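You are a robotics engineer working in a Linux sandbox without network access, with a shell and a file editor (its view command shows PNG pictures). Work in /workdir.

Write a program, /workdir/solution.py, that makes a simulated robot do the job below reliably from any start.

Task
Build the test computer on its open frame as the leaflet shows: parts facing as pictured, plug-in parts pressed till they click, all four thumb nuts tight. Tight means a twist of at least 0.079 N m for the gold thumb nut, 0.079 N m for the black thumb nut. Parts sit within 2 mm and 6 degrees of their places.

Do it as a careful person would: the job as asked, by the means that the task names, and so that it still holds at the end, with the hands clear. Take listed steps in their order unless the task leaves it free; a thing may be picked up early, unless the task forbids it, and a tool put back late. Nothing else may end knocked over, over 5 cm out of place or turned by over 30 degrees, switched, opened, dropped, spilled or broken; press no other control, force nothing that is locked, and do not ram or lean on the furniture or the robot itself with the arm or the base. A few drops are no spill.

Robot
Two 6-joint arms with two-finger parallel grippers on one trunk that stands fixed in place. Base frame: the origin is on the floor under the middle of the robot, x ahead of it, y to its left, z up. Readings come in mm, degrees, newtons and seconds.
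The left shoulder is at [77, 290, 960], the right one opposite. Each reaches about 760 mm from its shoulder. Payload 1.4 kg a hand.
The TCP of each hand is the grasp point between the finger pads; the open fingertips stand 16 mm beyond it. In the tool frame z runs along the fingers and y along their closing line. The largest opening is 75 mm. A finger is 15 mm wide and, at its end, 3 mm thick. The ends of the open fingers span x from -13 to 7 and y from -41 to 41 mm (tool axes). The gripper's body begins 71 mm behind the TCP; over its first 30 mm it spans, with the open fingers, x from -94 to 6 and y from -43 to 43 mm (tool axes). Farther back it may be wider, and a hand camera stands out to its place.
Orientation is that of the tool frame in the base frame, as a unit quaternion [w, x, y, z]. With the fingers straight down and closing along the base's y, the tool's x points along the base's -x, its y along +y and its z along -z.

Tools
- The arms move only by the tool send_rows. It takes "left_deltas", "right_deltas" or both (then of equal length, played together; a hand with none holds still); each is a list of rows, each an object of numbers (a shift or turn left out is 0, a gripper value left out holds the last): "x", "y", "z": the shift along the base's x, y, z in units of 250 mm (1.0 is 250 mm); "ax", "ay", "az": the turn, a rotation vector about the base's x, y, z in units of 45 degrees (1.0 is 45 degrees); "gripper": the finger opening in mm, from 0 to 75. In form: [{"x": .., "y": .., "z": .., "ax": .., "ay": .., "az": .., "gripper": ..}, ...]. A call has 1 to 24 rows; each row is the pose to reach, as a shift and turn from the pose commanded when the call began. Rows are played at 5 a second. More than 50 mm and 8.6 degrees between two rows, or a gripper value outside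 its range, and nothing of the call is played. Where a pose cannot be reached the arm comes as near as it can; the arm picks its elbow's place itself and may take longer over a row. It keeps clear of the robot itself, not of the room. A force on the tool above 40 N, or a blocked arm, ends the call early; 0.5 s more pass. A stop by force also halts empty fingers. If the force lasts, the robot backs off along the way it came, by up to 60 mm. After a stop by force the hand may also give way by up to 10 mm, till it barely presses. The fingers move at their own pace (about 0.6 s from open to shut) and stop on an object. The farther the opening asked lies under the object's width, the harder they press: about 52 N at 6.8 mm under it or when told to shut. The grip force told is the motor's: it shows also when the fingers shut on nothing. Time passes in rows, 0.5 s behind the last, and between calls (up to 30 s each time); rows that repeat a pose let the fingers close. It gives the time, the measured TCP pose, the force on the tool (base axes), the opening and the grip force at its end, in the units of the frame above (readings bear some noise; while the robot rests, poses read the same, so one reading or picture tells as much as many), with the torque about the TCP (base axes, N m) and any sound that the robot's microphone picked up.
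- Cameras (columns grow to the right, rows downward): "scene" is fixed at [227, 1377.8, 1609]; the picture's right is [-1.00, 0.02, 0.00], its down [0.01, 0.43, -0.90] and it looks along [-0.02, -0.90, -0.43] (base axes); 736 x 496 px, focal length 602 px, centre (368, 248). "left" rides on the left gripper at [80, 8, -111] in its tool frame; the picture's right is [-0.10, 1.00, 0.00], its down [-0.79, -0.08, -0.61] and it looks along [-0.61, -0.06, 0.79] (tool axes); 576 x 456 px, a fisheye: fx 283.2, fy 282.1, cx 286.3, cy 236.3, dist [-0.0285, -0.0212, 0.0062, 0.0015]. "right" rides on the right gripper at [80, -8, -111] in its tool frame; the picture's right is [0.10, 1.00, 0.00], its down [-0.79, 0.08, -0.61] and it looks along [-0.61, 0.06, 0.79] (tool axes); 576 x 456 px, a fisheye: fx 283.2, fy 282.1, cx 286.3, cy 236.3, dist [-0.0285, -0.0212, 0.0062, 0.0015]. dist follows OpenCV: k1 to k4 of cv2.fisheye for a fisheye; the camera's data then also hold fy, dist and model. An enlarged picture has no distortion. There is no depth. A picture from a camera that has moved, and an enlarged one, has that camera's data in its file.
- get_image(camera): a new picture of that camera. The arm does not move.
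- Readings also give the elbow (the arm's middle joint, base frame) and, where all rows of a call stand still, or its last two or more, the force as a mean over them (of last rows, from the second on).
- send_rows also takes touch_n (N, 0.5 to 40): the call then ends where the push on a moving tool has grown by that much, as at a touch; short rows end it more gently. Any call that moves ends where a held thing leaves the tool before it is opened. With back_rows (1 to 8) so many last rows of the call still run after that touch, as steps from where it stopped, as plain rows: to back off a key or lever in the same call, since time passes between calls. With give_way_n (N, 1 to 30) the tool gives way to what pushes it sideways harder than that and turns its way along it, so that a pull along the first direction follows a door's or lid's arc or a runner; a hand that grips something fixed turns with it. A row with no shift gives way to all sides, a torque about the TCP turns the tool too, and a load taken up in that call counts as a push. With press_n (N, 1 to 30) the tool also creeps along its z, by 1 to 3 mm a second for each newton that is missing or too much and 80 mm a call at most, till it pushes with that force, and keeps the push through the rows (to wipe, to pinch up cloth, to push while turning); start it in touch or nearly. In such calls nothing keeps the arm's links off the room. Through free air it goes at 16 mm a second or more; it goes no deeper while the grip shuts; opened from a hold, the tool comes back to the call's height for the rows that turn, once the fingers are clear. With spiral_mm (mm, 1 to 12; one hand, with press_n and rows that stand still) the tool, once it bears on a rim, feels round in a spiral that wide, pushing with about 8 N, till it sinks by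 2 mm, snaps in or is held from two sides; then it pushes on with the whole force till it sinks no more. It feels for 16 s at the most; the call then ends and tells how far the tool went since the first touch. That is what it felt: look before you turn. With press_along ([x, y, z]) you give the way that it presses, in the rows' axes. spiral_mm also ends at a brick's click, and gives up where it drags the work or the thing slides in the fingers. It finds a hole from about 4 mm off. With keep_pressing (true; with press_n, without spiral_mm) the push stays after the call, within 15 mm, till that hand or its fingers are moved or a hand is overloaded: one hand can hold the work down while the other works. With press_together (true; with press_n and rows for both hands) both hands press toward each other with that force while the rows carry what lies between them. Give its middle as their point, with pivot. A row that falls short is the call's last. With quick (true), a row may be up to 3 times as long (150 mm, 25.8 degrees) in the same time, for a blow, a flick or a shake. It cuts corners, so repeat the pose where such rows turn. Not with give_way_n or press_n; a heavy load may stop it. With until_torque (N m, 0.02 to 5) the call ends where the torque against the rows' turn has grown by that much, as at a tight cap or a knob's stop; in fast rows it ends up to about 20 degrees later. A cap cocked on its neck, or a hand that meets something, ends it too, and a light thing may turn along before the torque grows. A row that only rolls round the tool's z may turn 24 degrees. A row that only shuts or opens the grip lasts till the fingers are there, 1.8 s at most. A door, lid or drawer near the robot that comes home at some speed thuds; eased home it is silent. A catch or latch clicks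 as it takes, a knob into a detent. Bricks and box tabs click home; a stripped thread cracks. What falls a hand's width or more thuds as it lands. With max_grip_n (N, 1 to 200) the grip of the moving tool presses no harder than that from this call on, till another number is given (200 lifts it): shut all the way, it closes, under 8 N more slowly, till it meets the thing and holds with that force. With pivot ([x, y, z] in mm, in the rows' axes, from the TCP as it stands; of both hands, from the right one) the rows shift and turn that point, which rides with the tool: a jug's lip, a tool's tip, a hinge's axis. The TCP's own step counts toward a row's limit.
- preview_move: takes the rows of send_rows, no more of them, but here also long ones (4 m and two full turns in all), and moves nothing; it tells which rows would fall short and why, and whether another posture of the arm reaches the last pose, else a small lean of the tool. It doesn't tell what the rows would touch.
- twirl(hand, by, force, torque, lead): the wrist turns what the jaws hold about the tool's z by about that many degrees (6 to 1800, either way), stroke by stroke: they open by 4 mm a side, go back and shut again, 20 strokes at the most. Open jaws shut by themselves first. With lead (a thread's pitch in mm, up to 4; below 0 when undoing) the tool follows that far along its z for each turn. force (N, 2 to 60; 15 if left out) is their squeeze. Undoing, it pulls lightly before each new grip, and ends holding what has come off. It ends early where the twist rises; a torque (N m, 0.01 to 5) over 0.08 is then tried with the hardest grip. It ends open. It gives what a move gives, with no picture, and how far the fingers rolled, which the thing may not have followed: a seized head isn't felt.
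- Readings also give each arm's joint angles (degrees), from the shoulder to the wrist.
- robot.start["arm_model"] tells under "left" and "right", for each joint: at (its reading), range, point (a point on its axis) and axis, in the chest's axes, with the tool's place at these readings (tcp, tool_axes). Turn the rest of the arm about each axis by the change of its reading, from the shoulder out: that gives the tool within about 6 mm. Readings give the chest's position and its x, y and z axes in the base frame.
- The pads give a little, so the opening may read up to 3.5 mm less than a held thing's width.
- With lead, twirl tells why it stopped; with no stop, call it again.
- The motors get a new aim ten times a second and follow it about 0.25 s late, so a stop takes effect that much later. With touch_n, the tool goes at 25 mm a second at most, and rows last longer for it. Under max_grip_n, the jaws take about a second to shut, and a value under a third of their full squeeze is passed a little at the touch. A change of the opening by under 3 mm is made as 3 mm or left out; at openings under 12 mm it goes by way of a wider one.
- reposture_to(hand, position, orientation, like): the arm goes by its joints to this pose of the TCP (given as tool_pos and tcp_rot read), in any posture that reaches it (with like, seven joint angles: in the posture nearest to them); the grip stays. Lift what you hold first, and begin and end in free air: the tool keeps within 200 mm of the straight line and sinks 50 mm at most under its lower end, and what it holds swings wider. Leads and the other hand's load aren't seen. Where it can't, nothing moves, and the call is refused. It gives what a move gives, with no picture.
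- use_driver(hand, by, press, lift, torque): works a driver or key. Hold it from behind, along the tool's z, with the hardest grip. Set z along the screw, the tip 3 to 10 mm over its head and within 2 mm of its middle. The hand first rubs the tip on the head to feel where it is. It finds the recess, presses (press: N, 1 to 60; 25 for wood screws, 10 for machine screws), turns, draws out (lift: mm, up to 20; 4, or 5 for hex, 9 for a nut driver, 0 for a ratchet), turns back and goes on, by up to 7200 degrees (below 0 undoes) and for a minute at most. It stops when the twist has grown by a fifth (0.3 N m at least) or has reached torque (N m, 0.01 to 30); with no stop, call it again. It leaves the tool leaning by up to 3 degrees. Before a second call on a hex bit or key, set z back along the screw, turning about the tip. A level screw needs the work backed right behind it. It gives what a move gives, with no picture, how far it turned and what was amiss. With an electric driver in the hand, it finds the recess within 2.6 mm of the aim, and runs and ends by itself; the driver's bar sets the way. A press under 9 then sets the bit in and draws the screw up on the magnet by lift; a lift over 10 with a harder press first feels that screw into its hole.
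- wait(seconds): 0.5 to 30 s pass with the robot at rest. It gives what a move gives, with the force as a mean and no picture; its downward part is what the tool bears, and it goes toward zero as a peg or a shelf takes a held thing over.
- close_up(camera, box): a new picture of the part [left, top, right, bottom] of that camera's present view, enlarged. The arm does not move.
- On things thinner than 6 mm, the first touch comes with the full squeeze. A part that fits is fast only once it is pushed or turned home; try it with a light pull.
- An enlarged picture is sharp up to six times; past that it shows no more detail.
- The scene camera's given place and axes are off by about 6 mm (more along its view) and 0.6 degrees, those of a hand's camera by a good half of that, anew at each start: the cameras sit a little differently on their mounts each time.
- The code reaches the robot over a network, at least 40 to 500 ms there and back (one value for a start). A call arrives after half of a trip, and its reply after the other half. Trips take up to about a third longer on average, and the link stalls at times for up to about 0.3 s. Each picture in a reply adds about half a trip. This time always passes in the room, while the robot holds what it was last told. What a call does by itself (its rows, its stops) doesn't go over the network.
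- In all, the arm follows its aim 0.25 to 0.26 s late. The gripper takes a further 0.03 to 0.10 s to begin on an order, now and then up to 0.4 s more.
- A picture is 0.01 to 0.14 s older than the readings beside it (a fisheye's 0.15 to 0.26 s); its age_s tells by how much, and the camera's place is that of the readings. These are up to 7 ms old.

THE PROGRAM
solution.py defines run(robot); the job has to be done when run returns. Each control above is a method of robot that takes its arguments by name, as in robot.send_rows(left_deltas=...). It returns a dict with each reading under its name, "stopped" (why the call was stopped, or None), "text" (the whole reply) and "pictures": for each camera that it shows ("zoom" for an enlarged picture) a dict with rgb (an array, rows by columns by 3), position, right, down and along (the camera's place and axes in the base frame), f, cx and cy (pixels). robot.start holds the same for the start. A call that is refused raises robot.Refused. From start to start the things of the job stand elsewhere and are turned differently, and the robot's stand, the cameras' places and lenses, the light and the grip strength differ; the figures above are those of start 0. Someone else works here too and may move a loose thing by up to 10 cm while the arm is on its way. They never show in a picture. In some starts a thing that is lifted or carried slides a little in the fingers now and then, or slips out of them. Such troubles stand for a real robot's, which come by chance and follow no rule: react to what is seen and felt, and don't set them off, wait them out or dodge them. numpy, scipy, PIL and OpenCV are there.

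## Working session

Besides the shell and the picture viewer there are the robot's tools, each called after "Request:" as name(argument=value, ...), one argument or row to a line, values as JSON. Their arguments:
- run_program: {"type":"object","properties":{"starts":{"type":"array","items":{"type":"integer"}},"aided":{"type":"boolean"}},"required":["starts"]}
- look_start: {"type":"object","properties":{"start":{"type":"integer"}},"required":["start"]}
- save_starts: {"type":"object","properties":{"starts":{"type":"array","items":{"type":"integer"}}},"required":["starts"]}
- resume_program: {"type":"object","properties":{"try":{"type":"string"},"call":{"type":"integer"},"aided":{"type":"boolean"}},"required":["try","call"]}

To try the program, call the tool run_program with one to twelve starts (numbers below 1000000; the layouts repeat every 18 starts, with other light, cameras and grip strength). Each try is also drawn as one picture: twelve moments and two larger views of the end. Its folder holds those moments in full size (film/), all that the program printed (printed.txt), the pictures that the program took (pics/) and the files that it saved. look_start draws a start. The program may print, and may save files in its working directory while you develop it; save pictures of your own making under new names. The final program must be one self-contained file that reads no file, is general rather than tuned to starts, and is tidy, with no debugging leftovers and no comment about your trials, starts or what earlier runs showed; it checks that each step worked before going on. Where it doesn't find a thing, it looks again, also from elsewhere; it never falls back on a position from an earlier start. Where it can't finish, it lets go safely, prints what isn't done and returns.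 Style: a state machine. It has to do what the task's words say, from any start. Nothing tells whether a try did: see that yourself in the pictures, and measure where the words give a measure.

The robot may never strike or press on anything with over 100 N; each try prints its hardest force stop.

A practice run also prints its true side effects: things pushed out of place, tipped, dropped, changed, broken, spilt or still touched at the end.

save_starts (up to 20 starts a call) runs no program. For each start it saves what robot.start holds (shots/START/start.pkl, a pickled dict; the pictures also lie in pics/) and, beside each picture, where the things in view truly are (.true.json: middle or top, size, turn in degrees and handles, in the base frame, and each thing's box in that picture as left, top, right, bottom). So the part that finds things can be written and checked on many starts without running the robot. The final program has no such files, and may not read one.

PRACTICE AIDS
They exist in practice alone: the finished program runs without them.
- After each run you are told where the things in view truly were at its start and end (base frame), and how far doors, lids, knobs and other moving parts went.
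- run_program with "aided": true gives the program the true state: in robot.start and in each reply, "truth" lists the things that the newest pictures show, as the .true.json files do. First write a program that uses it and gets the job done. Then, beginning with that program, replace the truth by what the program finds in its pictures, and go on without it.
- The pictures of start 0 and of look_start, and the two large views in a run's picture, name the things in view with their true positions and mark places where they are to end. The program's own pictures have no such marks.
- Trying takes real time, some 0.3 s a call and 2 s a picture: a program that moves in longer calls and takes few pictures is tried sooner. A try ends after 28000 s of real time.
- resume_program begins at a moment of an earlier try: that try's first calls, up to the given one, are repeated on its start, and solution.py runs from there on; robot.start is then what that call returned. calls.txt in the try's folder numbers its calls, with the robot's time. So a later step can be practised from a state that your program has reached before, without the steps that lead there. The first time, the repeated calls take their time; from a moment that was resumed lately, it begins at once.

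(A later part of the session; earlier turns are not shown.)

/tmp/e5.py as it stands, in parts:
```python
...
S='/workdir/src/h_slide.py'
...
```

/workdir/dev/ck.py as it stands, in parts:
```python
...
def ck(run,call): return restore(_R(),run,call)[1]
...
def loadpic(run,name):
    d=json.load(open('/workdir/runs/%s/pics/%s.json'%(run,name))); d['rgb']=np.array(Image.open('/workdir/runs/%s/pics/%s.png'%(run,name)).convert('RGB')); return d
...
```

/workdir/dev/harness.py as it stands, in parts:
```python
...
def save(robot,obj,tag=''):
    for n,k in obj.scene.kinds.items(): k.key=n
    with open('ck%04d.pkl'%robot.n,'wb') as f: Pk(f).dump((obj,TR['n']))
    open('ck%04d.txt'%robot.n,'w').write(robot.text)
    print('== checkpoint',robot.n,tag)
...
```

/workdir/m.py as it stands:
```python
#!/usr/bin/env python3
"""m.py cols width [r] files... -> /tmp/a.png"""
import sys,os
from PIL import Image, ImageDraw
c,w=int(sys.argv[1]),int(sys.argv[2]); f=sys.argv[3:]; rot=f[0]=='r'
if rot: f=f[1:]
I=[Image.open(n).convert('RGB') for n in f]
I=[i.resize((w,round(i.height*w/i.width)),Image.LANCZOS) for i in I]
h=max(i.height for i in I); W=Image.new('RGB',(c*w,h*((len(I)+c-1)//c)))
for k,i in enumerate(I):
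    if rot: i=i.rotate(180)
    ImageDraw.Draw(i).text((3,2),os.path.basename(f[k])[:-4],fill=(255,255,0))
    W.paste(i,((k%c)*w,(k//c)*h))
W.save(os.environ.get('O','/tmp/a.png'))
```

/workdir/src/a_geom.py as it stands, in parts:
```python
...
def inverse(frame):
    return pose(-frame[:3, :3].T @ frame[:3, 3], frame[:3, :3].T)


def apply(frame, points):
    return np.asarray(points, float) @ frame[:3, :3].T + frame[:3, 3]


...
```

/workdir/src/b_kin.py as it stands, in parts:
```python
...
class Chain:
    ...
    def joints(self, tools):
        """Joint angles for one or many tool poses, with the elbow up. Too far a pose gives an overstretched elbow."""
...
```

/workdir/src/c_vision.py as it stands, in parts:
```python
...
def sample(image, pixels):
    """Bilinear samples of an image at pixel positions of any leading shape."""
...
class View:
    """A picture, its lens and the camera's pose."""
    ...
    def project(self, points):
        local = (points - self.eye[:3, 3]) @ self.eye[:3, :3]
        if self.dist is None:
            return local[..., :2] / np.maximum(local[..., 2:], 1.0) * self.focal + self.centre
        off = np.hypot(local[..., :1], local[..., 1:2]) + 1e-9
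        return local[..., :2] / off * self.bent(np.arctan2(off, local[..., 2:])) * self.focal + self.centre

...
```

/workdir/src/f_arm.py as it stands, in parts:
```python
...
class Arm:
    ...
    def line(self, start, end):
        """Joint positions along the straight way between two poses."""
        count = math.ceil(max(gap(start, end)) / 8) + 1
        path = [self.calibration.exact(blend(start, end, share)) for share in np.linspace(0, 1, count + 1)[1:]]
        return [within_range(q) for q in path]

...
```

```bash
cd /workdir && cat dev/ck.py dev/ed.py; grep -n "def hand_body" -A32 src/d_models.py; grep -n "def processor_model" -A12 src/d_models.py; grep -n "def trays" -A32 src/d_models.py; grep -n "def contact_frame_model" -A14 src/d_models.py
```

```text
# offline checkpoint loading: exec(open('dev/ck.py').read()); job=ck('037',171)
import glob,sys,pickle
exec(''.join(open(f).read() for f in sorted(glob.glob('/workdir/src/*.py'))))
exec(open('/workdir/dev/trace.py').read()); exec(open('/workdir/dev/harness.py').read()); TR['dir']='/tmp'
class _R: start={}; Refused=type('Refused',(Exception,),{})
def ck(run,call): return restore(_R(),run,call)[1]
exec(open('/workdir/dev/tools.py').read())
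import json
def loadpic(run,name):
    d=json.load(open('/workdir/runs/%s/pics/%s.json'%(run,name))); d['rgb']=np.array(Image.open('/workdir/runs/%s/pics/%s.png'%(run,name)).convert('RGB')); return d
def pics(run): return sorted((os.path.basename(f)[:-5] for f in glob.glob('/workdir/runs/%s/pics/*.json'%run) if 'true' not in f),key=lambda n:int(n.split('_')[0]))
import os
def _path(p):
    return '/workdir/src/'+[f for f in sorted(os.listdir('/workdir/src')) if f.startswith(p)][0] if '/' not in p else p
def sub(path,a,b,n=1):
    path=_path(path)
    s=open(path).read(); assert s.count(a)>=1,(path,a); assert n==0 or s.count(a)==1,('many',path,a); open(path,'w').write(s.replace(a,b))
def swap(path,start,end,new):
    path=_path(path)
    s=open(path).read(); assert start in s,(path,start); i=s.index(start); j=s.index(end,i+1) if end else len(s); open(path,'w').write(s[:i]+new+s[j:])
11:def hand_body():
12-    """Gripper body, wrist and camera in the tool frame."""
13-    return [box((-94, 7), (-43, 43), (-86, -62), None, sharp=False),
14-            rod(-44, 0, 60, (-200, -86), None, sides=8, sharp=False),
15-            box((-20, 75), (-12, 12), (-150, -125), None, sharp=False),
16-            box((-18, 18), (-20, 20), (-25, -1), None, pose((80, 0, -111), ry(-37)), sharp=False)]
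17-
18-
19-@functools.lru_cache(maxsize=64)
20-def hand_shape(opening):
21-    solids = hand_body()
22-    for side in (1, -1):
23-        rings = [oblong((back, 6.6), (side * (opening / 2 + inner), side * (opening / 2 + outer)), z)
24-                 for z, back, inner, outer in FINGER_LEVELS]
25-        solids += [Solid(rings[0], rings[1], FINGER), Solid(rings[1], rings[2], FINGER),
26-                   box((-94, 7), sorted((side * (opening / 2 + 3), side * (opening / 2 + 25))), (-66, -52), None,
27-                       sharp=False)]
28-    return Shape(solids)
29-
30-
31-GREEN, SILVER, WHITE, BLACK = (50, 88, 62), (166, 170, 168), (172, 172, 158), (34, 35, 35)
32-BLUE, RED, GREY, PITCH = (52, 92, 150), (142, 54, 49), (58, 60, 60), (18, 18, 18)
33-BRASS, COPPER, SNOW, TRAY = (140, 118, 58), (176, 111, 68), (212, 215, 205), (139, 140, 128)
34-GOLD, CONTACTS = (150, 125, 55), (148, 130, 66)
35-BEVEL = (1.2, 1.2)
36-CPU_AT, STUD_SPREAD, HOLE_SPREAD = (16.0, -12.0), 42.0, 78.0
37-
38-
39-def threaded_stud(x, y, zs, colour, width, start):
40-    """A hexagonal spacer with a pointed thread on it. zs: foot, shoulder and tip."""
41-    return [rod(x, y, width, zs[:2], colour, sides=6, start=start),
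42-            rod(x, y, 4.1, (zs[1], zs[2] - 1.4), SILVER, sides=10),
43-            rod(x, y, (4.1, 2.0), (zs[2] - 1.4, zs[2]), SILVER, sides=10)]
70:def processor_model():
71-    def cut(half, corner):
72-        return [(half, half), (corner - half, half), (-half, half - corner), (-half, -half), (half, -half)]
73-
74-    stripe = [(-16.6, 5.7), (-5.7, 16.6), (-9.4, 16.6), (-16.6, 9.4)]
75-    return Shape([prism(cut(20, 7), (0, 1.6), GREEN), prism(cut(18.5, 7.3), (1.6, 4.7), SILVER),
76-                  prism(stripe, (4.7, 4.75), (165, 60, 54))])
77-
78-
79-def contact_frame_model():
80-    solids = well(0, 0, (54, 54), (0, 7), 8, RED, BEVEL)
81-    for side in (1, -1):
82-        solids += [box((-9, 9), span(side * 38.5, 25), (0, 7), RED),
210:def trays():
211-    return [(board_tray_model(), pose()), (rack_model(), pose(RACK_AT))]
79:def contact_frame_model():
80-    solids = well(0, 0, (54, 54), (0, 7), 8, RED, BEVEL)
81-    for side in (1, -1):
82-        solids += [box((-9, 9), span(side * 38.5, 25), (0, 7), RED),
83-                   rod(0, side * STUD_SPREAD, 4.7, (6.9, 7.03), (50, 22, 20))]
84-    return Shape(solids)
85-
86-
87-PLATE_TOP, BOARD_ON_FRAME = 10.6, (0.0, 20.0, 22.2)
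88-STUDS = [(x, BOARD_ON_FRAME[1] + y) for x in (-HOLE_SPREAD, HOLE_SPREAD) for y in (-HOLE_SPREAD, HOLE_SPREAD)]
89-
90-
91-def frame_model():
92-    """Origin: on the bench under the middle of the plate."""
93-    arc = np.radians(np.linspace(0, 90, 4))
```

```bash
cd /workdir && grep -l "left the tool" runs/*/printed.txt | while read f; do echo $f; grep -n -B2 "#.*left the tool" $f | cut -c1-170 | head -12; done; sed -n 44,69p src/d_models.py; sed -n 93,211p src/d_models.py
```

```text
runs/039_start10/printed.txt
46-== checkpoint 73 deliver heat sink t=84 real=124
47-== checkpoint 73 put_down heat sink t=84 real=124
48:   #74 send_rows [] stopped in row 23 (left hand): the held thing left the tool; the commanded pose is now the measured one []
runs/043_start11/printed.txt
286-stroke 0.37 0.02 12.1 [ 1.96 -0.08  5.98] 
287-stroke 1.09 0.13 12.5 [2.06 0.47 6.06] 
288:   #386 send_rows [] stopped in row 11 (right hand): the held thing left the tool; the commanded pose is now the measured one []
runs/045_start22/printed.txt
515-choose fan deliver right 4.1 38.4 [ 0.01  0.26 -0.97] [414.89  64.14 838.07]
516-== checkpoint 576 deliver fan t=1169 real=1797
517:   #577 send_rows ['heard: thud'] stopped in row 10 (right hand): the held thing left the tool; the commanded pose is now the measured one []
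runs/049_start23/printed.txt
228-choose processor deliver left 2.59 49.4 [-0.01  0.   -1.  ] [496.81 109.45 765.96]
229-== checkpoint 324 deliver processor t=779 real=1056
230:   #325 send_rows [] stopped in row 5 (left hand): the held thing left the tool; the commanded pose is now the measured one []
--
574-choose power module deliver right 5.09 17.5 [ 0.49  0.02 -0.87] [479.84  44.19 763.41]
575-== checkpoint 812 deliver power module t=1857 real=2854
576:   #813 send_rows [] stopped in row 7 (right hand): the held thing left the tool; the commanded pose is now the measured one []
runs/049_start24/printed.txt
176-stroke 0.41 0.03 12.6 [ 1.55  0.74 -1.37] 
177-stroke 1.35 0.13 12.9 [ 1.47 -0.61  0.14] 
178:   #258 send_rows [] stopped in row 10 (right hand): the held thing left the tool; the commanded pose is now the measured one []
--
183-074 meas frame*        ok  q0.65 s0.57 c0.75 n448 su1.0 tw[ 0.2 -2.6  0.3 -0.2 -0.1 -2.7] @[452.8  49.7 740.4]
184-075 meas gold nut      ok  q0.74 s0.70 c0.78 n313 su2.2 tw[-3.   1.7 -2.   0.1 -0.  -0. ] @[370.6  -2.3 763.8]
185:   #270 send_rows [] stopped in row 13 (left hand): the held thing left the tool; the commanded pose is now the measured one []
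--
190-076 meas frame         ok  q0.66 s0.58 c0.75 n458 su1.0 tw[-1.2  0.6 -0.2  0.1  0.1 -0. ] @[452.5  49.3 739.8]
191-077 meas gold nut      ok  q0.73 s0.67 c0.79 n269 su0.9 tw[ 0.1 -0.1 -1.4 -0.1 -0.3 -0. ] @[372.   -4.  764.4]
192:   #279 send_rows [] stopped in row 14 (left hand): the held thing left the tool; the commanded pose is now the measured one []
--


def board_model():
    """Origin: the middle of the top face."""
    x, y = CPU_AT
    solids = [box((-85, 85), (-85, 85), (-1.6, 0), GREEN), box((61.5, 85.4), (-59.7, 44.2), (0, 28.2), SILVER),
              box(span(x, 41), span(y, 41), (0, 2.9), WHITE), box(span(x, 32.8), span(y, 32.8), (0, 3), (105, 94, 62)),
              prism([(x - 20.6, y + 20.6), (x - 13.4, y + 20.6), (x - 20.6, y + 13.4)], (0, 5.1), (150, 58, 50)),
              *well(-13, 53, (26.5, 26.5), (0, 4.8), 3, BLACK, BEVEL), box(span(-13, 25), span(53, 25), (0, 1), GREY),
              *well(16, 76, (91.8, 8.3), (0, 10.3), 3, BLUE, BEVEL), box(span(16, 90), span(76, 6), (0, 1), BLUE),
              *well(-4, -76, (56.8, 14.8), (0, 10.9), 3.1, WHITE, BEVEL), box(span(-4, 55), span(-76, 12), (0, 1), WHITE)]
    solids += [box(span(53.1, 7.3), span(-44 + 11 * k, 7.3), (0, 4.2), GREY) for k in range(7)]
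    solids += [rod(36 + 9 * k, 55, 6.4, (0, 7.9), SILVER, sides=10) for k in range(3)]
    for slot in (-44, -63):
        solids += well(slot, 0, (8.3, 139.7), (0, 6.9), 3, BLACK, BEVEL)
        solids.append(box(span(slot, 6), span(0, 138), (0, 1), PITCH))
    for side in (1, -1):
        solids += threaded_stud(x, y + side * STUD_SPREAD, (0, 5.9, 19.6), (110, 112, 110), 8.6, 0)
        solids.append(wall(span(x, 46.8), span(y + side * 21.9, 3), (0, 5.5), WHITE, (0, -side), BEVEL))
        for end in (1, -1):
            solids += [wall(span(x + end * 21.9, 3), span(y + side * 17.2, 12.4), (0, 5.5), WHITE, (-end, 0), BEVEL),
                       rod(end * HOLE_SPREAD, side * HOLE_SPREAD, 9.5, (0, 0.05), SILVER),
                       rod(end * HOLE_SPREAD, side * HOLE_SPREAD, 4.6, (0, 0.08), (85, 88, 85))]
    return Shape(solids)


    arc = np.radians(np.linspace(0, 90, 4))
    arc = 8 * np.c_[np.cos(arc), np.sin(arc)]
    outline = np.vstack([arc @ rz(90 * k)[:2, :2].T + np.multiply(corner, (92, 112))
                         for k, corner in enumerate(((1, 1), (-1, 1), (-1, -1), (1, -1)))])
    z = PLATE_TOP
    solids = [prism(outline, (4.6, z), (60, 61, 61)), box((-88, 88), (-108, 108), (0, 4.6), None, sharp=False),
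              *well(35, -101, (76.8, 13.9), (z, z + 22), 3, (170, 94, 44), BEVEL),
              box(span(35, 75), span(-101, 12), (z, z + 1), (80, 46, 28)),
              *well(-62, -99, (22.7, 22.7), (z, z + 5.2), 3, WHITE, BEVEL)]
    for x, y in STUDS:
        solids += threaded_stud(x, y, (z, z + 10, z + 19.3), BRASS, 9.8, 30)
    return Shape(solids)


def nut_model(colour):
    return Shape([rod(0, 0, 13.55, (0, 13.55), colour), rod(0, 0, (13.55, 10.1), (13.55, 14.85), colour),
                  rod(0, 0, 4.5, (-0.02, 1), PITCH, sides=10)])


def heat_sink_model():
    pins = [box(span(4.5 * i, 2.1), span(4.5 * j, 2.1), (4.8, 17.9), (42, 70, 115))
            for i in range(-2, 3) for j in range(-2, 3)]
    return Shape([box((-10, 10), (-10, 10), (0, 4.8), (26, 44, 76)), *pins])


def button_model():
    foot, body = (-7.2, 7.2), (-8, 8)
    return Shape([Solid(oblong(foot, foot, 0), oblong(body, body, 0.8), BLACK), box(body, body, (0.8, 17.1), BLACK),
                  rod(0, 0, 12.5, (17.1, 21.1), (46, 108, 60))])


def memory_model():
    section = [(-3.4, 7), (3.4, 7), (3.4, 31.7), (2.3, 32.8), (-2.3, 32.8), (-3.4, 31.7)]
    return Shape([Solid(*(level(section, y)[:, [0, 2, 1]] for y in (-66.3, 66.3)), (94, 72, 140)),
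                  box((-0.8, 0.8), (-66.5, 66.5), (0, 7), CONTACTS), box((-3.6, 3.6), (34.2, 64.5), (27.8, 32.9), SNOW),
                  box((-3.5, 3.5), (10.1, 51.4), (12.2, 26.6), SNOW)])


def power_model():
    cans = [rod(-17.9 - 8.2 * k, 1.6, 7.3, (4.6, 22.4), SILVER, pose(axes=ry(90)), sides=10) for k in range(3)]
    choke = [(-21, 11.2), (1, 11.2), (2.4, 12.6), (2.4, 35), (1, 36.4), (-21, 36.4), (-22.4, 35), (-22.4, 12.6)]
    return Shape([box((-25, 25), (-4, 4), (0, 11), WHITE), box((-24, 24), (-4.05, -2.3), (11, 38), (175, 148, 50)),
                  Solid(*(level(choke, y)[:, [0, 2, 1]] for y in (-2.3, 4.2)), GREY), *cans])


def drive_model():
    return Shape([box((-35, 35), (-3.5, 3.5), (0, 8), BLACK), box((-35, 35), (-3.5, 3.5), (8, 100), (70, 126, 130)),
                  box((-35.3, -20.1), (-3.8, 3.8), (94.3, 100.1), SNOW),
                  box((-28.2, 28.2), (-3.55, 0), (31.5, 79.6), SNOW),
                  box((-28.2, 28.2), (-3.55, 0), (79.6, 92), (225, 125, 45))])


def card_model():
    return Shape([box((-72, 70.2), (-0.8, 0.8), (9.3, 68), (128, 60, 62)), box((-42.5, 42.5), (-0.8, 0.8), (0, 9.3), CONTACTS),
                  box((-66, 43.5), (0.8, 15.9), (16.2, 66), BLACK), box((70.2, 71.2), (-1.8, 17), (9.6, 77.4), SILVER),
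                  box((57, 70.2), (0.8, 12.1), (24, 52.6), (42, 74, 125))])


CRADLE_AT = (-34.0, 0.0, 28.0)


def cooler_model():
    x = CRADLE_AT[0]
    solids = [box((-18.5, 18.5), (-18.5, 18.5), (0, 13), COPPER),
              box((-17.9, 17.9), (-39.9, 39.9), (35.5, 103.8), (140, 142, 143)),
              box((-17.9, 17.9), (-39.9, 39.9), (103.8, 105.8), GREY),
              *well(x, 0, (31.8, 86.6), (26, 46), 3, BLACK, BEVEL), box(span(x, 31.8), (-43.3, 43.3), (26, 28), BLACK)]
    for side in (1, -1):
        solids += [rod(11 * k, side * 26, 6.6, (105.8, 107.9), COPPER, sides=8, start=22.5) for k in (-1, 0, 1)]
        solids += [box((-14.3, 14.3), sorted(side * np.array(ys)), zs, None, sharp=False)
                   for ys, zs in (((8.5, 19), (13, 20)), ((12, 27), (20, 27)), ((19, 29.5), (27, 35.5)))]
    return Shape(solids)


def fan_model():
    """Origin: the fan's middle. The grille with the bright hub faces -x."""
    solids = [box((-12.5, 12.5), (-40, 40), (-40, 40), (46, 48, 48))]
    for side, hub in ((-1, SILVER), (1, (46, 48, 48))):
        face = pose((12.5 * side, 0, 0), ry(90 * side))
        solids += [rod(0, 0, 75, (0, 0.02), None, face, sharp=False), rod(0, 0, 27.6, (0, 0.5), hub, face, sharp=side < 0)]
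        solids += [rod(i * 35.4, j * 35.4, 6, (0, 0.05), SILVER, face, sides=10) for i in (1, -1) for j in (1, -1)]
    return Shape(solids)


def board_tray_model():
    """Origin: on the bench under the middle of the mainboard."""
    return Shape([box((-192.9, 73), (-104, 104), (0, 4), TRAY), box((-65, 65), (-65, 65), (4, 19.5), None, sharp=False),
                  box(span(-150, 22), span(60, 22), (4, 16), TRAY),
                  *(box(span(-150, 24), span(-35 + side * 28.3, 15.5), (4, 16), TRAY) for side in (1, -1))])


HOLDERS = {"near memory": (-115.2, 30, 8.3, 140, 12), "far memory": (-72.3, 30, 8.3, 140, 12),
           "power": (-93.2, -87.2, 57.3, 15, 13.2), "drive": (32, -33, 77, 14.3, 24.4),
           "card": (52, -97.3, 92, 8.3, 12.3), "fan": (-11.2, 60, 32, 87, 15.8), "cooler": (102, 60, 44, 44, 14.7)}


def rack_model():
    """The tray with the upright holders. Origin: on the bench under its middle."""
    solids = [box((-141, 141), (-119.7, 119.7), (0, 4), TRAY)]
    for x, y, length, width, height in HOLDERS.values():
        solids += well(x, y, (length, width), (4, height), 3, TRAY, BEVEL)
    return Shape(solids)


MAT, BENCH_TOP = (110, 138, 152), 740.0
BENCH_X, BENCH_Y, RACK_AT = (-240.0, 560.0), (-780.0, 175.0), (-51.9, -535.0, 0.0)


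def mat_model():
    """The mat, the leaflet's stand and a keep-out block over other people's things."""
    leaflet = pose((284, -221, 0), rz(-5))
    return Shape([Solid(oblong((-122, 95), (-205, 205), 0), oblong((60, 95), (-205, 205), 270), None, leaflet, sharp=False),
                  box(BENCH_X, (-1600, BENCH_Y[1]), (-30, 0), MAT, sharp=False),
                  box(BENCH_X, (-1600, BENCH_Y[0]), (0, 7), None, sharp=False),
                  box(BENCH_X, (-1600, BENCH_Y[0] - 100), (0, 90), None, sharp=False)])


def trays():
    return [(board_tray_model(), pose()), (rack_model(), pose(RACK_AT))]
```

```bash
cd /workdir && ls runs/049_start23/pics | grep -E "^3[2-4][0-9]_.*png" | tr '\n' ' '; sed -n 228,262p runs/049_start23/printed.txt | cut -c1-170; sed -n 574,600p runs/049_start23/printed.txt | cut -c1-170
```

```text
choose processor deliver left 2.59 49.4 [-0.01  0.   -1.  ] [496.81 109.45 765.96]
== checkpoint 324 deliver processor t=779 real=1056
   #325 send_rows [] stopped in row 5 (left hand): the held thing left the tool; the commanded pose is now the measured one []
Trouble in 'deliver': the left arm was stopped: stopped in row 5 (left hand): the held thing left the tool; the commanded pose is now the measured one
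== checkpoint 326 recover processor t=782 real=1060
== checkpoint 328 search processor t=786 real=1063
082 meas black nut     ok  q0.64 s0.80 c0.52 n200 su0.6 tw[-1.1  0.4 -1.7 -0.1 -0.  -0.1] @[489.4 480.3 738.3]
083 iden processor     BAD q0.21 s0.08 c0.53 n697 su1.8 tw[-4.1 -0.4 -0.1 -0.  -0.  -3.5] @[357.9 399.6 739.9]
== checkpoint 334 search processor t=795 real=1077
084 meas black nut     ok  q0.61 s0.71 c0.52 n283 su0.7 tw[-0.1 -0.9  2.3  0.3 -0.3 -0.3] @[490.2 479.  742.2]
085 iden processor     BAD q0.03 s0.00 c0.28 n69 su0.0 tw[ 0.1 -0.  -0.   0.  -0.  -0.1] @[693.6 335.6 744.7]
== checkpoint 340 search processor t=803 real=1091
086 meas black nut     ok  q0.63 s0.79 c0.50 n208 su1.2 tw[-2.6  1.6 -0.5  0.2  0.3  0.2] @[448.3 471.3 739.5]
087 iden processor     BAD q0.34 s0.28 c0.42 n132 su1.5 tw[-0.9  4.2 -0.2  0.  -0.   5.8] @[ 915.  -165.9  739.8]
088 iden processor     BAD q0.16 s0.06 c0.41 n730 su0.5 tw[-0.9 -0.4 -0.   0.  -0.   2.4] @[356.1 447.5 740. ]
089 iden processor     BAD q0.38 s0.27 c0.53 n140 su1.0 tw[ 1.1  1.6 -0.6  0.1  0.1 -2.4] @[801.6 -91.7 739.4]
090 iden processor     BAD q0.25 s0.16 c0.39 n542 su1.0 tw[-1.1  3.3  0.2 -0.  -0.   0.6] @[402.7   4.7 751.4]
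== checkpoint 347 search processor t=810 real=1110
091 iden processor     BAD q0.00 s0.00 c0.00 n0 su0.0 tw[0. 0. 0. 0. 0. 0.] @[ 506.6 -439.5  747. ]
092 iden processor     BAD q0.18 s0.23 c0.14 n69 su2.8 tw[ -4.6   3.1   0.8   0.   -0.  -15.1] @[ 498.9 -104.6  744.8]
093 iden processor     BAD q0.15 s0.05 c0.41 n360 su1.3 tw[ 2.  -0.7 -0.2 -0.   0.  -8.8] @[420.4 -99.8 739.8]
== checkpoint 354 search processor t=824 real=1125
094 iden processor     BAD q0.47 s0.52 c0.42 n129 su2.4 tw[  1.9   4.2  -0.7   0.1  -0.  -13.3] @[ 870.9 -153.   739.3]
095 iden processor     BAD q0.27 s0.32 c0.23 n235 su0.5 tw[ 3.4  0.3 -0.2 -0.  -0.  -2.1] @[493.5 250.6 984.7]
== checkpoint 358 search processor t=835 real=1137
096 iden processor     BAD q0.32 s0.23 c0.43 n224 su1.7 tw[ 5.5  3.3  0.1 -0.1 -0.   7.7] @[867.8 -85.1 740.1]
== checkpoint 362 search processor t=846 real=1149
097 iden processor     BAD q0.43 s0.41 c0.44 n206 su1.1 tw[ 0.1  2.4  0.1 -0.  -0.   4.4] @[540.3 188.8 766.6]
098 iden processor     BAD q0.00 s0.00 c0.00 n0 su1.2 tw[ 1.9 -1.6 -0.1  0.   0.5  0.8] @[ 337.4 -122.8  739.9]
099 iden processor     BAD q0.17 s0.06 c0.47 n525 su1.7 tw[-3.9  0.5 -0.2 -0.  -0.  -2.7] @[355.  376.  739.8]
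== checkpoint 368 search processor t=856 real=1164
100 iden processor     BAD q0.35 s0.28 c0.45 n182 su1.2 tw[ 3.7  1.9 -0.3 -0.   0.   7.7] @[880.  -88.4 739.7]
101 iden processor     BAD q0.11 s0.03 c0.35 n61 su0.5 tw[ 1.1 -0.  -0.1 -0.  -0.   1. ] @[333.7 123.1 739.9]
102 iden processor     BAD q0.26 s0.18 c0.37 n553 su1.8 tw[ 0.6 -4.9  0.3  0.  -0.   0.8] @[400.8  -7.6 751.5]
== checkpoint 374 search processor t=867 real=1181
choose power module deliver right 5.09 17.5 [ 0.49  0.02 -0.87] [479.84  44.19 763.41]
== checkpoint 812 deliver power module t=1857 real=2854
   #813 send_rows [] stopped in row 7 (right hand): the held thing left the tool; the commanded pose is now the measured one []
Trouble in 'deliver': the right arm was stopped: stopped in row 7 (right hand): the held thing left the tool; the commanded pose is now the measured one
== checkpoint 814 recover power module t=1860 real=2859
== checkpoint 816 search power module t=1864 real=2863
257 meas button        ok  q0.63 s0.68 c0.59 n189 su0.7 tw[ 1.6 -1.4 -2.9 -0.1 -0.  -0.3] @[ 523.7 -354.8  745.1]
258 iden power module  ok  q0.70 s0.59 c0.82 n500 su1.6 tw[-1.3  2.8 -0.7 -0.3  1.6 -9.6] @[ 511.2 -267.3  748.3]
259 iden processor     BAD q0.36 s0.29 c0.45 n240 su1.1 tw[ 2.8  1.8  0.  -0.  -0.   7.8] @[877.8 -85.  740. ]
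260 iden processor     BAD q0.00 s0.00 c0.00 n0 su0.0 tw[0. 0. 0. 0. 0. 0.] @[ 420.4 -441.5  747. ]
choose power module
== checkpoint 824 coax power module t=1870 real=2883
coax power module drag right -45.49 0.0 [ -6.65 -50.85   0.  ] [ 504.46 -318.17  748.42]
== checkpoint 824 drag power module t=1870 real=2884
261 meas power module  ok  q0.70 s0.71 c0.68 n447 su0.9 tw[ 2.1 -0.1 -0.9  0.2 -0.8  0.3] @[ 513.3 -267.5  747.4]
dragged [ -6.65 -50.85   0.  ] [ -8.23 -53.06  -0.35] [0.6 0.8 4.8]
262 meas power module  BAD q0.18 s0.06 c0.54 n462 su2.5 tw[  6.7   1.4   0.1   0.1  -0.2 -23.4] @[ 504.4 -313.1  748.4]
== checkpoint 835 search power module t=1904 real=2912
263 iden processor     BAD q0.43 s0.29 c0.65 n141 su4.8 tw[-8.5  1.3 -0.2 -0.   0.1 33.7] @[576.3 104.1 739.8]
264 iden processor     BAD q0.40 s0.61 c0.26 n93 su2.7 tw[ 0.   0.8 -0.  -0.  -0.  27.2] @[561.7 189.6 754.8]
265 iden processor     BAD q0.24 s0.17 c0.34 n294 su2.4 tw[  1.4   3.7  -0.5   0.    0.  -17. ] @[ 871.8 -130.   739.5]
266 iden processor     BAD q0.36 s0.21 c0.63 n240 su3.5 tw[-10.1  -1.9  -0.4   0.    0.1   2.8] @[666.5 263.7 739.6]
== checkpoint 842 search power module t=1914 real=2935
267 meas button        ok  q0.63 s0.75 c0.53 n259 su0.7 tw[ 1.2  0.8 -1.3  0.1  0.1  0.5] @[ 523.7 -352.6  746.7]
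268 iden power module  ok  q0.80 s0.77 c0.82 n523 su1.2 tw[-2.5 -0.4  0.1  1.   1.7 -6.7] @[ 496.5 -302.2  749.3]
269 iden processor     BAD q0.36 s0.30 c0.43 n225 su2.9 tw[ 4.3  4.  -0.5 -0.   0.  23. ] @[863.7 -83.9 739.5]
270 iden processor     BAD q0.00 s0.00 c0.00 n0 su0.0 tw[0. 0. 0. 0. 0. 0.] @[ 924.3 -448.9  747. ]
```

```bash
cd /workdir && ls runs/049_start23/pics | grep png | awk -F_ '$1>=328 && $1<=340' | tr '\n' ' '; ls runs/049_start23/pics | wc -l; sed -n 600,640p runs/049_start23/printed.txt | cut -c1-150 | grep -v "iden processor"
```

```text
874
choose power module
== checkpoint 850 coax power module t=1932 real=2961
coax power module drag right -41.12 0.0 [-10.03 -27.08   0.  ] [ 486.51 -329.32  749.27]
== checkpoint 850 drag power module t=1932 real=2962
271 meas power module  ok  q0.64 s0.60 c0.69 n448 su1.0 tw[ 1.3 -0.9 -1.8 -0.1  0.  -0.1] @[ 497.8 -303.1  747.5]
dragged [-10.03 -27.08   0.  ] [-13.01 -31.33  -1.66] [0.8 0.9 4.4]
272 meas power module  ok  q0.66 s0.56 c0.78 n429 su2.9 tw[-1.3 -4.  -3.3  2.8 -0.9 -9.6] @[ 484.7 -330.2  745.5]
choose power module pick right 20.18 63.4 [ 0.51  0.06 -0.86] [ 485.1  -329.86  747.79]
== checkpoint 861 pick power module t=1966 real=2996
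273 meas power module  ok  q0.55 s0.41 c0.74 n457 su1.9 tw[-1.8  2.1 -0.1  1.5  0.8  0.9] @[ 483.3 -328.1  747.9]
274 meas power module  ok  q0.47 s0.38 c0.60 n476 su1.4 tw[-0.5  0.7 -1.1  0.5  0.3  0.2] @[ 483.7 -328.3  747.2]
close_on miss [-0.4  -1.28 -0.89]
close_on miss [-0.92  0.36  0.78]
gripped 49.1 50.0
choose power module hand_over left 14.15 24.1 [ 0.4  -0.89 -0.24] [393.66 -12.24 954.56]
== checkpoint 870 hand_over power module t=1990 real=3024
275 meas power module  ok  q0.69 s0.68 c0.69 n361 su1.6 tw[-0.2  1.2 -0.2 -0.5  1.3 -0.1] @[391.2 -13.3 954.2]
276 meas power module  ok  q0.51 s0.49 c0.53 n423 su1.2 tw[-0.7 -0.9 -2.8 -1.2  0.1 -0.4] @[390.4 -14.9 952. ]
277 meas power module  ok  q0.45 s0.41 c0.50 n392 su1.2 tw[ 0.1  0.8  0.4  0.2  0.  -0. ] @[391.4 -14.1 953.5]
close_on miss [-1.04  0.63  2.87]
close_on miss [-0.64 -0.49  1.95]
close_on miss [-0.85 -0.79 -0.04]
gripped 8.6 8.1
choose power module deliver left 1.75 21.5 [ 0.25  0.01 -0.97] [479.77  44.09 763.43]
== checkpoint 885 deliver power module t=2031 real=3096
witness [ 16.98  40.36  68.26  61.35  65.86 -70.46]
278 meas frame         ok  q0.61 s0.63 c0.58 n391 su1.3 tw[-0.4  0.6  0.6  0.   0.1 -0.1] @[481.2 100.8 740.7]
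279 meas power module* ok  q0.50 s0.56 c0.44 n432 su2.6 tw[-9.8  0.4  8.1 -0.3  3.2 -0.6] @[471.   44.4 802.7]
280 meas frame         ok  q0.57 s0.60 c0.55 n278 su1.0 tw[ 0.9 -0.4 -0.7 -0.1 -0.3  0. ] @[482.6  99.8 739.4]
281 meas power module* ok  q0.74 s0.81 c0.67 n433 su2.3 tw[ 8.9 -0.7 -5.5  1.7 -3.6  0.2] @[481.3  44.2 796.9]
282 meas frame         ok  q0.59 s0.64 c0.54 n328 su1.7 tw[ 0.5  0.5 -0.  -0.   0.   0. ] @[482.1 100.7 740.1]
283 meas power module  ok  q0.44 s0.44 c0.44 n434 su2.2 tw[ 0.1 -0.6  0.4 -1.9  0.3  0.4] @[479.4  42.4 781.9]
284 meas frame         ok  q0.63 s0.62 c0.64 n284 su0.8 tw[ 0.  -0.4  0.2  0.  -0.  -0. ] @[481.7  99.9 740.3]
285 meas power module  ok  q0.71 s0.75 c0.67 n403 su0.5 tw[ 0.1 -0.8  0.3  0.1 -0.1 -0. ] @[479.6  41.6 782.2]
hover [-0.2  -1.85] 17.84 18.72 [ 0.07 -0.21  1.71 -1.95  0.28  0.38]
hover [-0.24  0.27] 16.63 17.11 [ 0.07 -0.26  1.51 -1.76  0.18  0.24]
lower [ 1.09 -0.44] [12.26 12.32] [ 0.6 -0.1  1. ] 
bear 4.0 [-3.34  1.6 ] [ 9.23 10.31] [ 0.1 -0.7  2. ] 
stir [-0.94  2.86] [8.96 9.64] [ 1.4 -0.4  3.8] 
witness None
```

```bash
cd /workdir && ls runs/049_start23/pics | grep png | sort -n | sed -n 90,112p | tr '\n' ' '; head -3 runs/049_start23/calls.txt; sed -n 325,345p runs/049_start23/calls.txt
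```

```text
254_zoom.png 260_zoom.png 262_zoom.png 302_zoom.png 307_zoom.png 310_zoom.png 317_zoom.png 319_zoom.png 363_zoom.png 367_zoom.png 370_zoom.png 382_left.png 383_zoom.png 384_zoom.png 386_left.png 387_zoom.png 388_zoom.png 389_zoom.png 390_zoom.png 392_left.png 393_zoom.png 394_zoom.png 395_zoom.png 1 3.8 s send_rows
2 6.3 s send_rows
3 8.9 s send_rows
325 781.3 s send_rows
326 782.3 s reposture_to
327 783.5 s send_rows
328 786.5 s send_rows
329 792.4 s send_rows
330 793.4 s send_rows
331 795.0 s send_rows
332 795.3 s get_image
333 795.7 s close_up
334 796.6 s close_up
335 803.1 s send_rows
336 803.3 s get_image
337 803.8 s close_up
338 805.0 s close_up
339 805.6 s close_up
340 806.5 s close_up
341 810.0 s send_rows
342 810.2 s get_image
343 810.7 s close_up
344 811.5 s close_up
345 812.8 s close_up
```

```bash
cd /workdir && ./m.py 2 576 r runs/049_start23/pics/382_left.png runs/049_start23/pics/386_left.png
```

```text
(no output)
```

View /tmp/a.png

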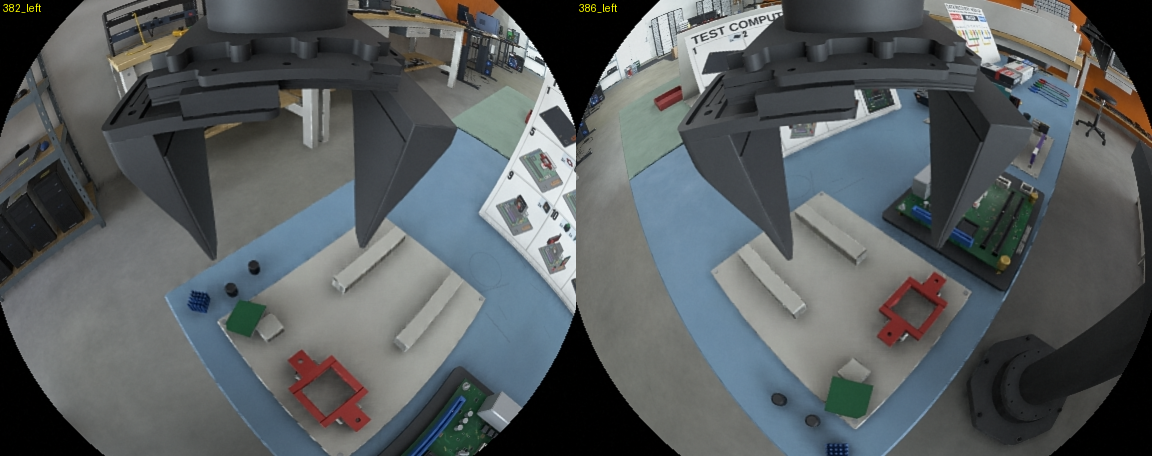

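```bash
cd /workdir && cp -r src old/src_1745 && grep -n "def ortho" -A14 dev/tools.py && cat > /tmp/t1.py <<'E'
exec(open('dev/ck.py').read())
job=ck('049_start23',334); S=job.scene; A=S.arms[0]
def eyeview(run,name,arm):
    d=loadpic(run,name); v=View(d,gain=arm.gain)
    arm.posture.q=arm.chain.joints(v.read@inverse(arm.calibration.mount)); v.eye=arm.eye; return v
ims=[]
for name in ('382_left','386_left'):
    v=eyeview('049_start23',name,A)
    for z in (19.5,):
        xs=np.arange(110,-210,-0.55); ys=np.arange(130,-130,-0.55)
        X,Y=np.meshgrid(xs,ys,indexing='ij'); P=apply(S.bench.pose,np.stack([X,Y,0*X+z],-1))
        im=np.clip(sample(v.rgb,v.project(P)),0,255).astype(np.uint8).copy()
        for g in range(-200,101,20):
            r=int((110-g)/0.55); cv2.line(im,(0,r),(14,r),(255,0,0),1); cv2.putText(im,str(g),(16,r+4),0,.35,(255,255,0),1)
        for g in range(-120,121,20):
            c=int((130-g)/0.55); cv2.line(im,(c,0),(c,14),(255,0,0),1); cv2.putText(im,str(g),(c-8,26),0,.35,(255,255,0),1)
        ims.append(im)
Image.fromarray(np.hstack(ims)).save('/tmp/a.png')
E
python3 /tmp/t1.py
```

```text
23:def ortho(view,T,xs,ys,z,res,grid=10):
24-    """top view of plane z in frame T: up = +x, left = +y"""
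25-    X,Y=np.meshgrid(np.arange(xs[1],xs[0],-res),np.arange(ys[1],ys[0],-res),indexing='ij')
26-    px=view.project(apply(T,np.stack([X,Y,np.full_like(X,z)],-1)))
27-    im=np.ascontiguousarray(np.clip(sample(view.rgb,px)*view.shows(px,0)[...,None],0,255).astype(np.uint8))
28-    if grid:
29-        for x in range(int(np.ceil(xs[0]/grid))*grid,int(xs[1])+1,grid):
30-            for y in range(int(np.ceil(ys[0]/grid))*grid,int(ys[1])+1,grid):
31-                cv2.circle(im,(int(round((ys[1]-y)/res)),int(round((xs[1]-x)/res))),1,(255,255,0),-1)
32-            cv2.putText(im,str(x),(0,int((xs[1]-x)/res)+3),0,.35,(255,255,0))
33-        for y in range(int(np.ceil(ys[0]/grid))*grid,int(ys[1])+1,grid): cv2.putText(im,str(y),(int((ys[1]-y)/res)-8,10),0,.35,(255,255,0))
34-    return im
```

View /tmp/a.png

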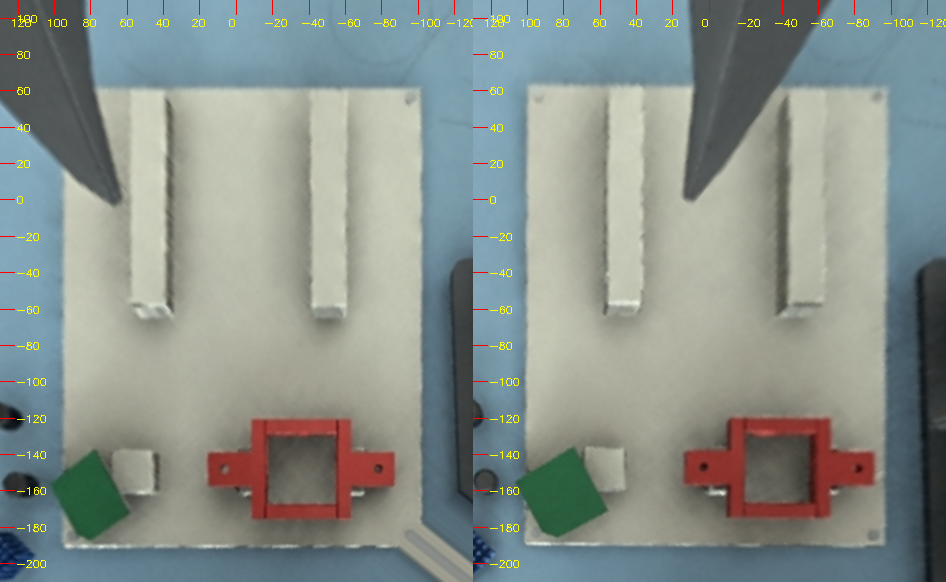

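```bash
cd /workdir && cat src/h_slide.py; grep -n "^def " src/a_geom.py | cut -c1-110
```

```text
# ------------------------------------------------- things that no grasp fits

class Chart:
    """The cheapest ways along which a thing can slide from where it lies."""

    STEP = 5

    def __init__(self, thing, relief, arms):
        hull = ConvexHull((apply(thing.pose, thing.shape.corners) - thing.middle)[:, :2])
        inner, outer = -hull.equations[:, 2].max(), np.linalg.norm(hull.points, axis=1).max()
        floor = max(relief.heights(thing.middle[:2] + 0.8 * hull.points[hull.vertices]).min() - BENCH_TOP, 0.0)
        tall, low, edge = (relief.spaces(*limits)[::self.STEP, ::self.STEP]
                           for limits in ((-np.inf, floor + 6.0), (-np.inf, floor + 2.0), (-1.0, np.inf)))
        self.points = np.moveaxis(np.indices(tall.shape), 0, -1) * self.STEP + Relief.CORNER
        reach = np.min([np.linalg.norm(self.points - arm.chain.base[:2], axis=-1) for arm in arms], axis=0)
        danger = sum(weight * np.maximum(need - space, 0) for weight, need, space in (
            (0.6, outer + 6, tall), (6.0, inner + 2, tall), (0.2, outer + 4, low), (3.0, inner + 2, low),
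            (0.5, 45, edge), (8.0, 18, edge), (0.03, reach, 520)))
        index, links = np.arange(tall.size).reshape(tall.shape), []
        for step in itertools.product(range(-2, 3), repeat=2):
            if math.gcd(*step) == 1:
                here, there = index[2:-2, 2:-2].ravel(), np.roll(index, step, (0, 1))[2:-2, 2:-2].ravel()
                worse = np.maximum(danger.flat[there] - danger.flat[here], 0)
                links.append((self.STEP * norm(step) * (1 + 0.05 * danger.flat[there]) + 4.0 * worse, here, there))
        weights, *ends = map(np.concatenate, zip(*links))
        graph = coo_matrix((weights, ends), (tall.size,) * 2)
        self.costs, self.before = dijkstra(graph, indices=self.cell(thing.middle), return_predecessors=True)

    def cell(self, point):
        cells = np.rint((point[..., :2] - Relief.CORNER) / self.STEP).astype(int)
        return np.ravel_multi_index(tuple(np.moveaxis(cells, -1, 0)), self.points.shape[:2], mode="clip")

    def legs(self, goal):
        """Ends of straight first legs of the way to a point."""
        cells = [self.cell(goal)]
        while self.before[cells[-1]] >= 0:
            cells.append(self.before[cells[-1]])
        way = np.vstack([self.points.reshape(-1, 2)[cells[:0:-1]], goal[:2]])
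        straight = [k for k in range(1, len(way)) if norm(way[k] - way[0]) < 130
                    and np.abs((way[:k] - way[0]) @ unit(way[k] - way[0])[::-1].dot(np.diag((1, -1)))).max() < 5.0]
        return [way[k] for k in sorted({math.ceil(share * max(straight, default=0)) for share in (1.0, 0.6, 0.3)})]


def tipping_path(flip):
    """Tool poses and forces that roll the flat fan up over a tray's edge, which is the y axis, with x into the tray."""
    contact, tools, forces = np.array([-80.0, 0.0, 11.0]), [], []
    for angle in range(0, 91, 10):
        axes = hand_axes(180, np.interp(angle, (0, 90), (-20, 0))) @ rz(flip)
        tools.append(pose(ry(angle) @ contact - axes @ rz(-flip) @ (2.8 if flip else 6.6, 0, TIP), axes))
        forces.append(-6.0 * unit(ry(angle) @ contact))
    return np.array(tools), np.array(forces)


@functools.lru_cache(maxsize=None)
def pointings():
    """Poses of a shut hand whose lowest point is the origin, each with its roll."""
    result = []
    for yaw, pitch, roll in itertools.product(range(-90, 91, 15), (0, 15, 30, 45, 55, 64), (0, 60, -60, 90, -90, 115, -115)):
        axes = hand_axes(yaw, pitch) @ rz(roll)
        tips = SHUT_TIPS @ axes.T
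        result.append((pose(-tips[tips[:, 2] < tips[:, 2].min() + 0.3].mean(0), axes), roll))
    return result


class Coaxer:
    """Plans to slide a thing with the fingertips until it can be grasped, or, for the flat fan, tipped up."""

    def __init__(self, planner):
        self.planner, self.scene, self.arms = planner, planner.scene, planner.arms

    def plan(self, thing):
        if not self.scene.is_loose(thing):
            return None
        relief = self.planner.relief(thing)
        if np.ptp(apply(thing.pose, thing.shape.corners)[:, 2]) > 35:
            return self.shove(thing, relief)
        chart = Chart(thing, relief, self.arms)
        if (thing.pose @ grasps_of(thing.kind).frames)[:, 2, 2].min() < -0.12:
            goal = self.handy_place(thing, relief, chart)
            return None if goal is None else self.stroke(thing, relief, chart, goal, 0.0)
        tipping = self.tipping(thing, relief, chart)
        if tipping is None:
            return None
        goal = apply(tipping.place, (-48, 0, 0))
        askew = wrap(heading(tipping.place) - math.degrees(math.atan2(thing.pose[1, 1], thing.pose[0, 1])), 90)
        depth, along, _ = apply(inverse(tipping.place), thing.middle)
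        if -64 < depth < -36 and abs(along) < 9 and abs(askew) < 16:
            return tipping
        return self.stroke(thing, relief, chart, goal, askew)

    def handy_place(self, thing, relief, chart):
        """The point nearest along the chart where the thing is easy to grasp, unless it is so where it lies."""
        points, grasps = chart.points[::3, ::3].reshape(-1, 2), grasps_of(thing.kind)
        points = points[np.argsort(chart.costs[chart.cell(points)])][6:1500]
        for part in [thing.middle[None, :2], *np.array_split(points, 30)]:
            places = np.array([shifted(thing.pose, np.r_[point - thing.middle[:2], 0]) for point in part])
            costs = (self.planner.taking_costs(grasps, places, relief, relief)[0] + grasps.costs).min((1, 2))
            if costs.min() < (9.0 if len(part) > 1 else 7.0):
                return part[np.argmin(costs + chart.costs[chart.cell(part)] / 25)] if len(part) > 1 else None

    def tipping(self, thing, relief, chart):
        """The move that tips the flat fan up at the best place along the trays' edges."""
        walls = []
        for tray, frame in trays():
            corners = apply(self.scene.bench.pose @ frame, tray.solids[0].corners[4:])
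            for first, last in zip(corners, np.roll(corners, -1, 0)):
                along = unit(last - first)
                axes = np.c_[np.cross(UP, along), -along, UP]
                walls += [pose(first + along * length, axes) for length in np.arange(25, norm(last - first) - 25, 4)]
        walls = np.array(walls)
        lying, standing, near = (relief.heights(placed(walls, sheet(oblong(xs, (-half, half), 0), 2.0))).max(1) - BENCH_TOP
                                 for xs, half in (((-92, -3), 44), ((2, 17), 44), ((2, 25), 54)))
        middles = placed(walls, np.array([[-48.0, 0, 0]]))[:, 0]
        aside = np.abs(np.einsum("ki,ki->k", thing.middle - middles, walls[:, :3, 1]))
        extra = chart.costs[chart.cell(middles)] / 40 + 3.0 * (near > 5) + np.minimum(aside, 12) / 8
        good = (lying < 1) & (standing < 5) & (relief.heights(middles) > BENCH_TOP - 1)
        walls, extra, moves = walls[good], extra[good], []
        for flip, opening in ((0, 40.0), (90, 0.0), (-90, 0.0)):
            tools = tipping_path(flip)[0][::3]
            path = Grasps([shifted(tools[0], (-25, 0, 0)), *tools], [opening] * 5, np.zeros(5))
            costs = self.planner.standing_costs(path, walls, relief)[0].max(2) + extra[:, None] + abs(flip) / 30
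            if np.isfinite(costs).any():
                k, side = np.unravel_index(costs.argmin(), costs.shape)
                moves.append(Move("tip_up", self.arms[side], flip, 0.0, walls[k], opening, costs.min()))
        return min(moves, key=lambda move: move.cost, default=None)

    def touches(self, thing, way):
        """Ways to set the fingertips on a thing's top, in its own frame."""
        offsets = [-5.0 * way] if thing.shape.radius < 20 else [0 * way, *(26.0 * rz(angle)[:, 0] for angle in range(0, 360, 45))]
        touches = []
        for offset in offsets:
            above = thing.middle + offset + 150.0 * UP
            drop = cast([(thing.shape, thing.pose)], above, -UP[None])[0][0]
            for pointing, roll in pointings() if np.isfinite(drop) else ():
                frame = inverse(thing.pose) @ shifted(pointing, above - drop * UP)
                paired = thing.name == "fan" and not offset.any() and not roll
                touches.append((frame, 54.0 * paired, 0.02 * norm(offset) + 0.05 * abs(np.cross(offset, way)[2])))
        return Grasps(*zip(*touches))

    def stroke(self, thing, relief, chart, goal, askew):
        """The best straight slide along the way to a goal, which with two fingertips also turns the thing."""
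        whole, moves = self.planner.relief(), []
        for end in chart.legs(goal):
            shift = np.r_[end - thing.middle[:2], 0.0]
            touches = self.touches(thing, unit(shift))
            start = self.planner.standing_costs(touches, raised(thing.pose, 3.5)[None], whole)[0][0] + touches.costs
            for paired in (False, True):
                chosen = np.isfinite(start).any(0) & ((touches.widths > 0) == paired)
                angle = paired * np.clip(askew, -15 - 0.5 * norm(shift), 15 + 0.5 * norm(shift))
                places = np.array([shifted(turned_about(thing.pose, thing.middle, rz(share * angle)), share * shift)
                                   for share in (0.25, 0.5, 0.75, 1.0)])
                some = touches.some(chosen)
                costs = start[:, chosen] + self.planner.standing_costs(some, places, relief)[0].max(0)
                if np.isfinite(costs).any():
                    side, k = np.unravel_index(costs.argmin(), costs.shape)
                    cost = costs.min() - 12.0 * math.log(norm(shift) + 5) - 0.2 * abs(angle) - paired
                    moves.append(Move("drag", self.arms[side], some.frames[k], 0.0, places[-1], some.widths[k], cost, shift))
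        return min(moves, key=lambda move: move.cost, default=None)

    def walls(self, thing):
        """Points on a thing's steep sides that a fingertip can come down to, each with a way to push there."""
        own, span = Relief([(thing.shape, thing.pose)], self.planner.bare), np.arange(-thing.shape.radius - 10, thing.shape.radius)
        for angle, aside in itertools.product(range(0, 360, 20), span[::9]):
            way = rz(angle)[:, 0]
            line = thing.middle + aside * np.cross(UP, way) + np.outer(span, way)
            heights = own.heights(line)
            steep = heights[3:] - heights[:-3] > 14
            for k in np.flatnonzero(steep[:-1] & ~steep[1:]):
                for height in {heights[k + 3] - 9.0, np.clip(BENCH_TOP + 22.0, heights[k] + 5.0, heights[k + 3] - 9.0)}:
                    start = np.r_[line[k, :2], height] - 9.0 * way
                    (far,), _, (normal,), _ = cast([(thing.shape, thing.pose)], start, way[None])
                    if far < 20 and normal @ way < -0.75:
                        yield start, start + far * way, way

    def unease(self, thing, places, relief):
        """How hard a thing is to grasp at some places, going by its best few grasps with and without its neighbours."""
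        grasps, result = grasps_of(thing.kind), 0.0
        for share, ground in ((1.0, relief), (0.4, self.planner.bare)):
            costs = (self.planner.taking_costs(grasps, places, ground, ground)[0] + grasps.costs).reshape(len(places), -1)
            result += share * np.minimum(np.sort(costs)[:, :3], 16.0).mean(1)
        return result

    def shove(self, thing, relief):
        """The sideways push after which a tall thing is likely to be easiest to grasp."""
        planner, step, pushes = self.planner, 13.0, []
        snags = relief.maps[1].take(relief.cells(apply(thing.pose, thing.kind.skin))) - apply(thing.pose, thing.kind.skin)[:, 2]
        for start, contact, way in self.walls(thing):
            places = towed(thing, contact, 6 * step * way)
            points = placed(places, thing.kind.skin)
            snag = (relief.maps[1].take(relief.cells(points)) - points[..., 2] - np.maximum(snags, 1.0)).max(1)
            free = (snag < 6.0) & (relief.heights(points).min(1) > BENCH_TOP - 1) & [gap(thing.pose, place)[1] < 55 for place in places]
            places = places[:np.argmin([*free, False])]
            if len(places) >= 2:
                costs = np.convolve(np.r_[22.4, self.unease(thing, places, relief), 22.4], (0.3, 0.5, 0.2), "valid")
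                middles = placed(places, thing.shape.middle[None])[:, 0, :2]
                reach = np.min([np.linalg.norm(middles - arm.chain.base[:2], axis=1) for arm in self.arms], axis=0)
                costs += 0.02 * np.abs(reach - 450) + 0.1 * np.maximum(reach - 640, 0)
                costs += np.maximum.accumulate(np.maximum(snag[:len(places)], 0)) + 0.03 * (contact[2] - BENCH_TOP)
                k = costs.argmin()
                pushes.append((costs[k], start, contact - start + (k + 1) * step * way, places[k]))
        whole, moves = planner.relief(), []
        hands = Grasps([frame for frame, _ in pointings()], np.zeros(len(pointings())), np.zeros(len(pointings())))
        for cost, start, shift, place in sorted(pushes, key=lambda push: push[0]):
            costs = np.maximum(*(planner.standing_costs(hands, pose(point)[None], ground)[0][0]
                                 for point, ground in ((start, whole), (start + shift, relief))))
            side, k = np.unravel_index(costs.argmin(), costs.shape)
            if np.isfinite(costs.min()):
                grasp = inverse(thing.pose) @ shifted(hands.frames[k], start)
                moves.append(Move("shove", self.arms[side], grasp, 0.0, place, 0.0, cost + 0.5 * costs.min(), shift))
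            if len(moves) == 12:
                break
        return min(moves, key=lambda move: move.cost, default=None)
20:def turn(vector):
25:def turn_of(matrix):
30:def rx(angle):
34:def ry(angle):
38:def rz(angle):
42:def pose(place=(0, 0, 0), axes=None):
50:def inverse(frame):
54:def apply(frame, points):
58:def shifted(frame, shift):
63:def raised(frame, height):
67:def turned_about(frame, point, axes):
72:def placed(frames, points):
77:def twisted(frame, middle, twists):
86:def lever(frame, point):
94:def variances(spread, axes=None):
100:def spaced(points, order, distance, count):
111:def blend(first, second, share):
116:def gap(first, second):
121:def heading(frame):
125:def lean(frame):
130:def wrap(angle, period=360.0):
134:def norm(vector):
138:def unit(vectors):
143:def hand_axes(yaw=0.0, pitch=0.0, roll=0.0):
```

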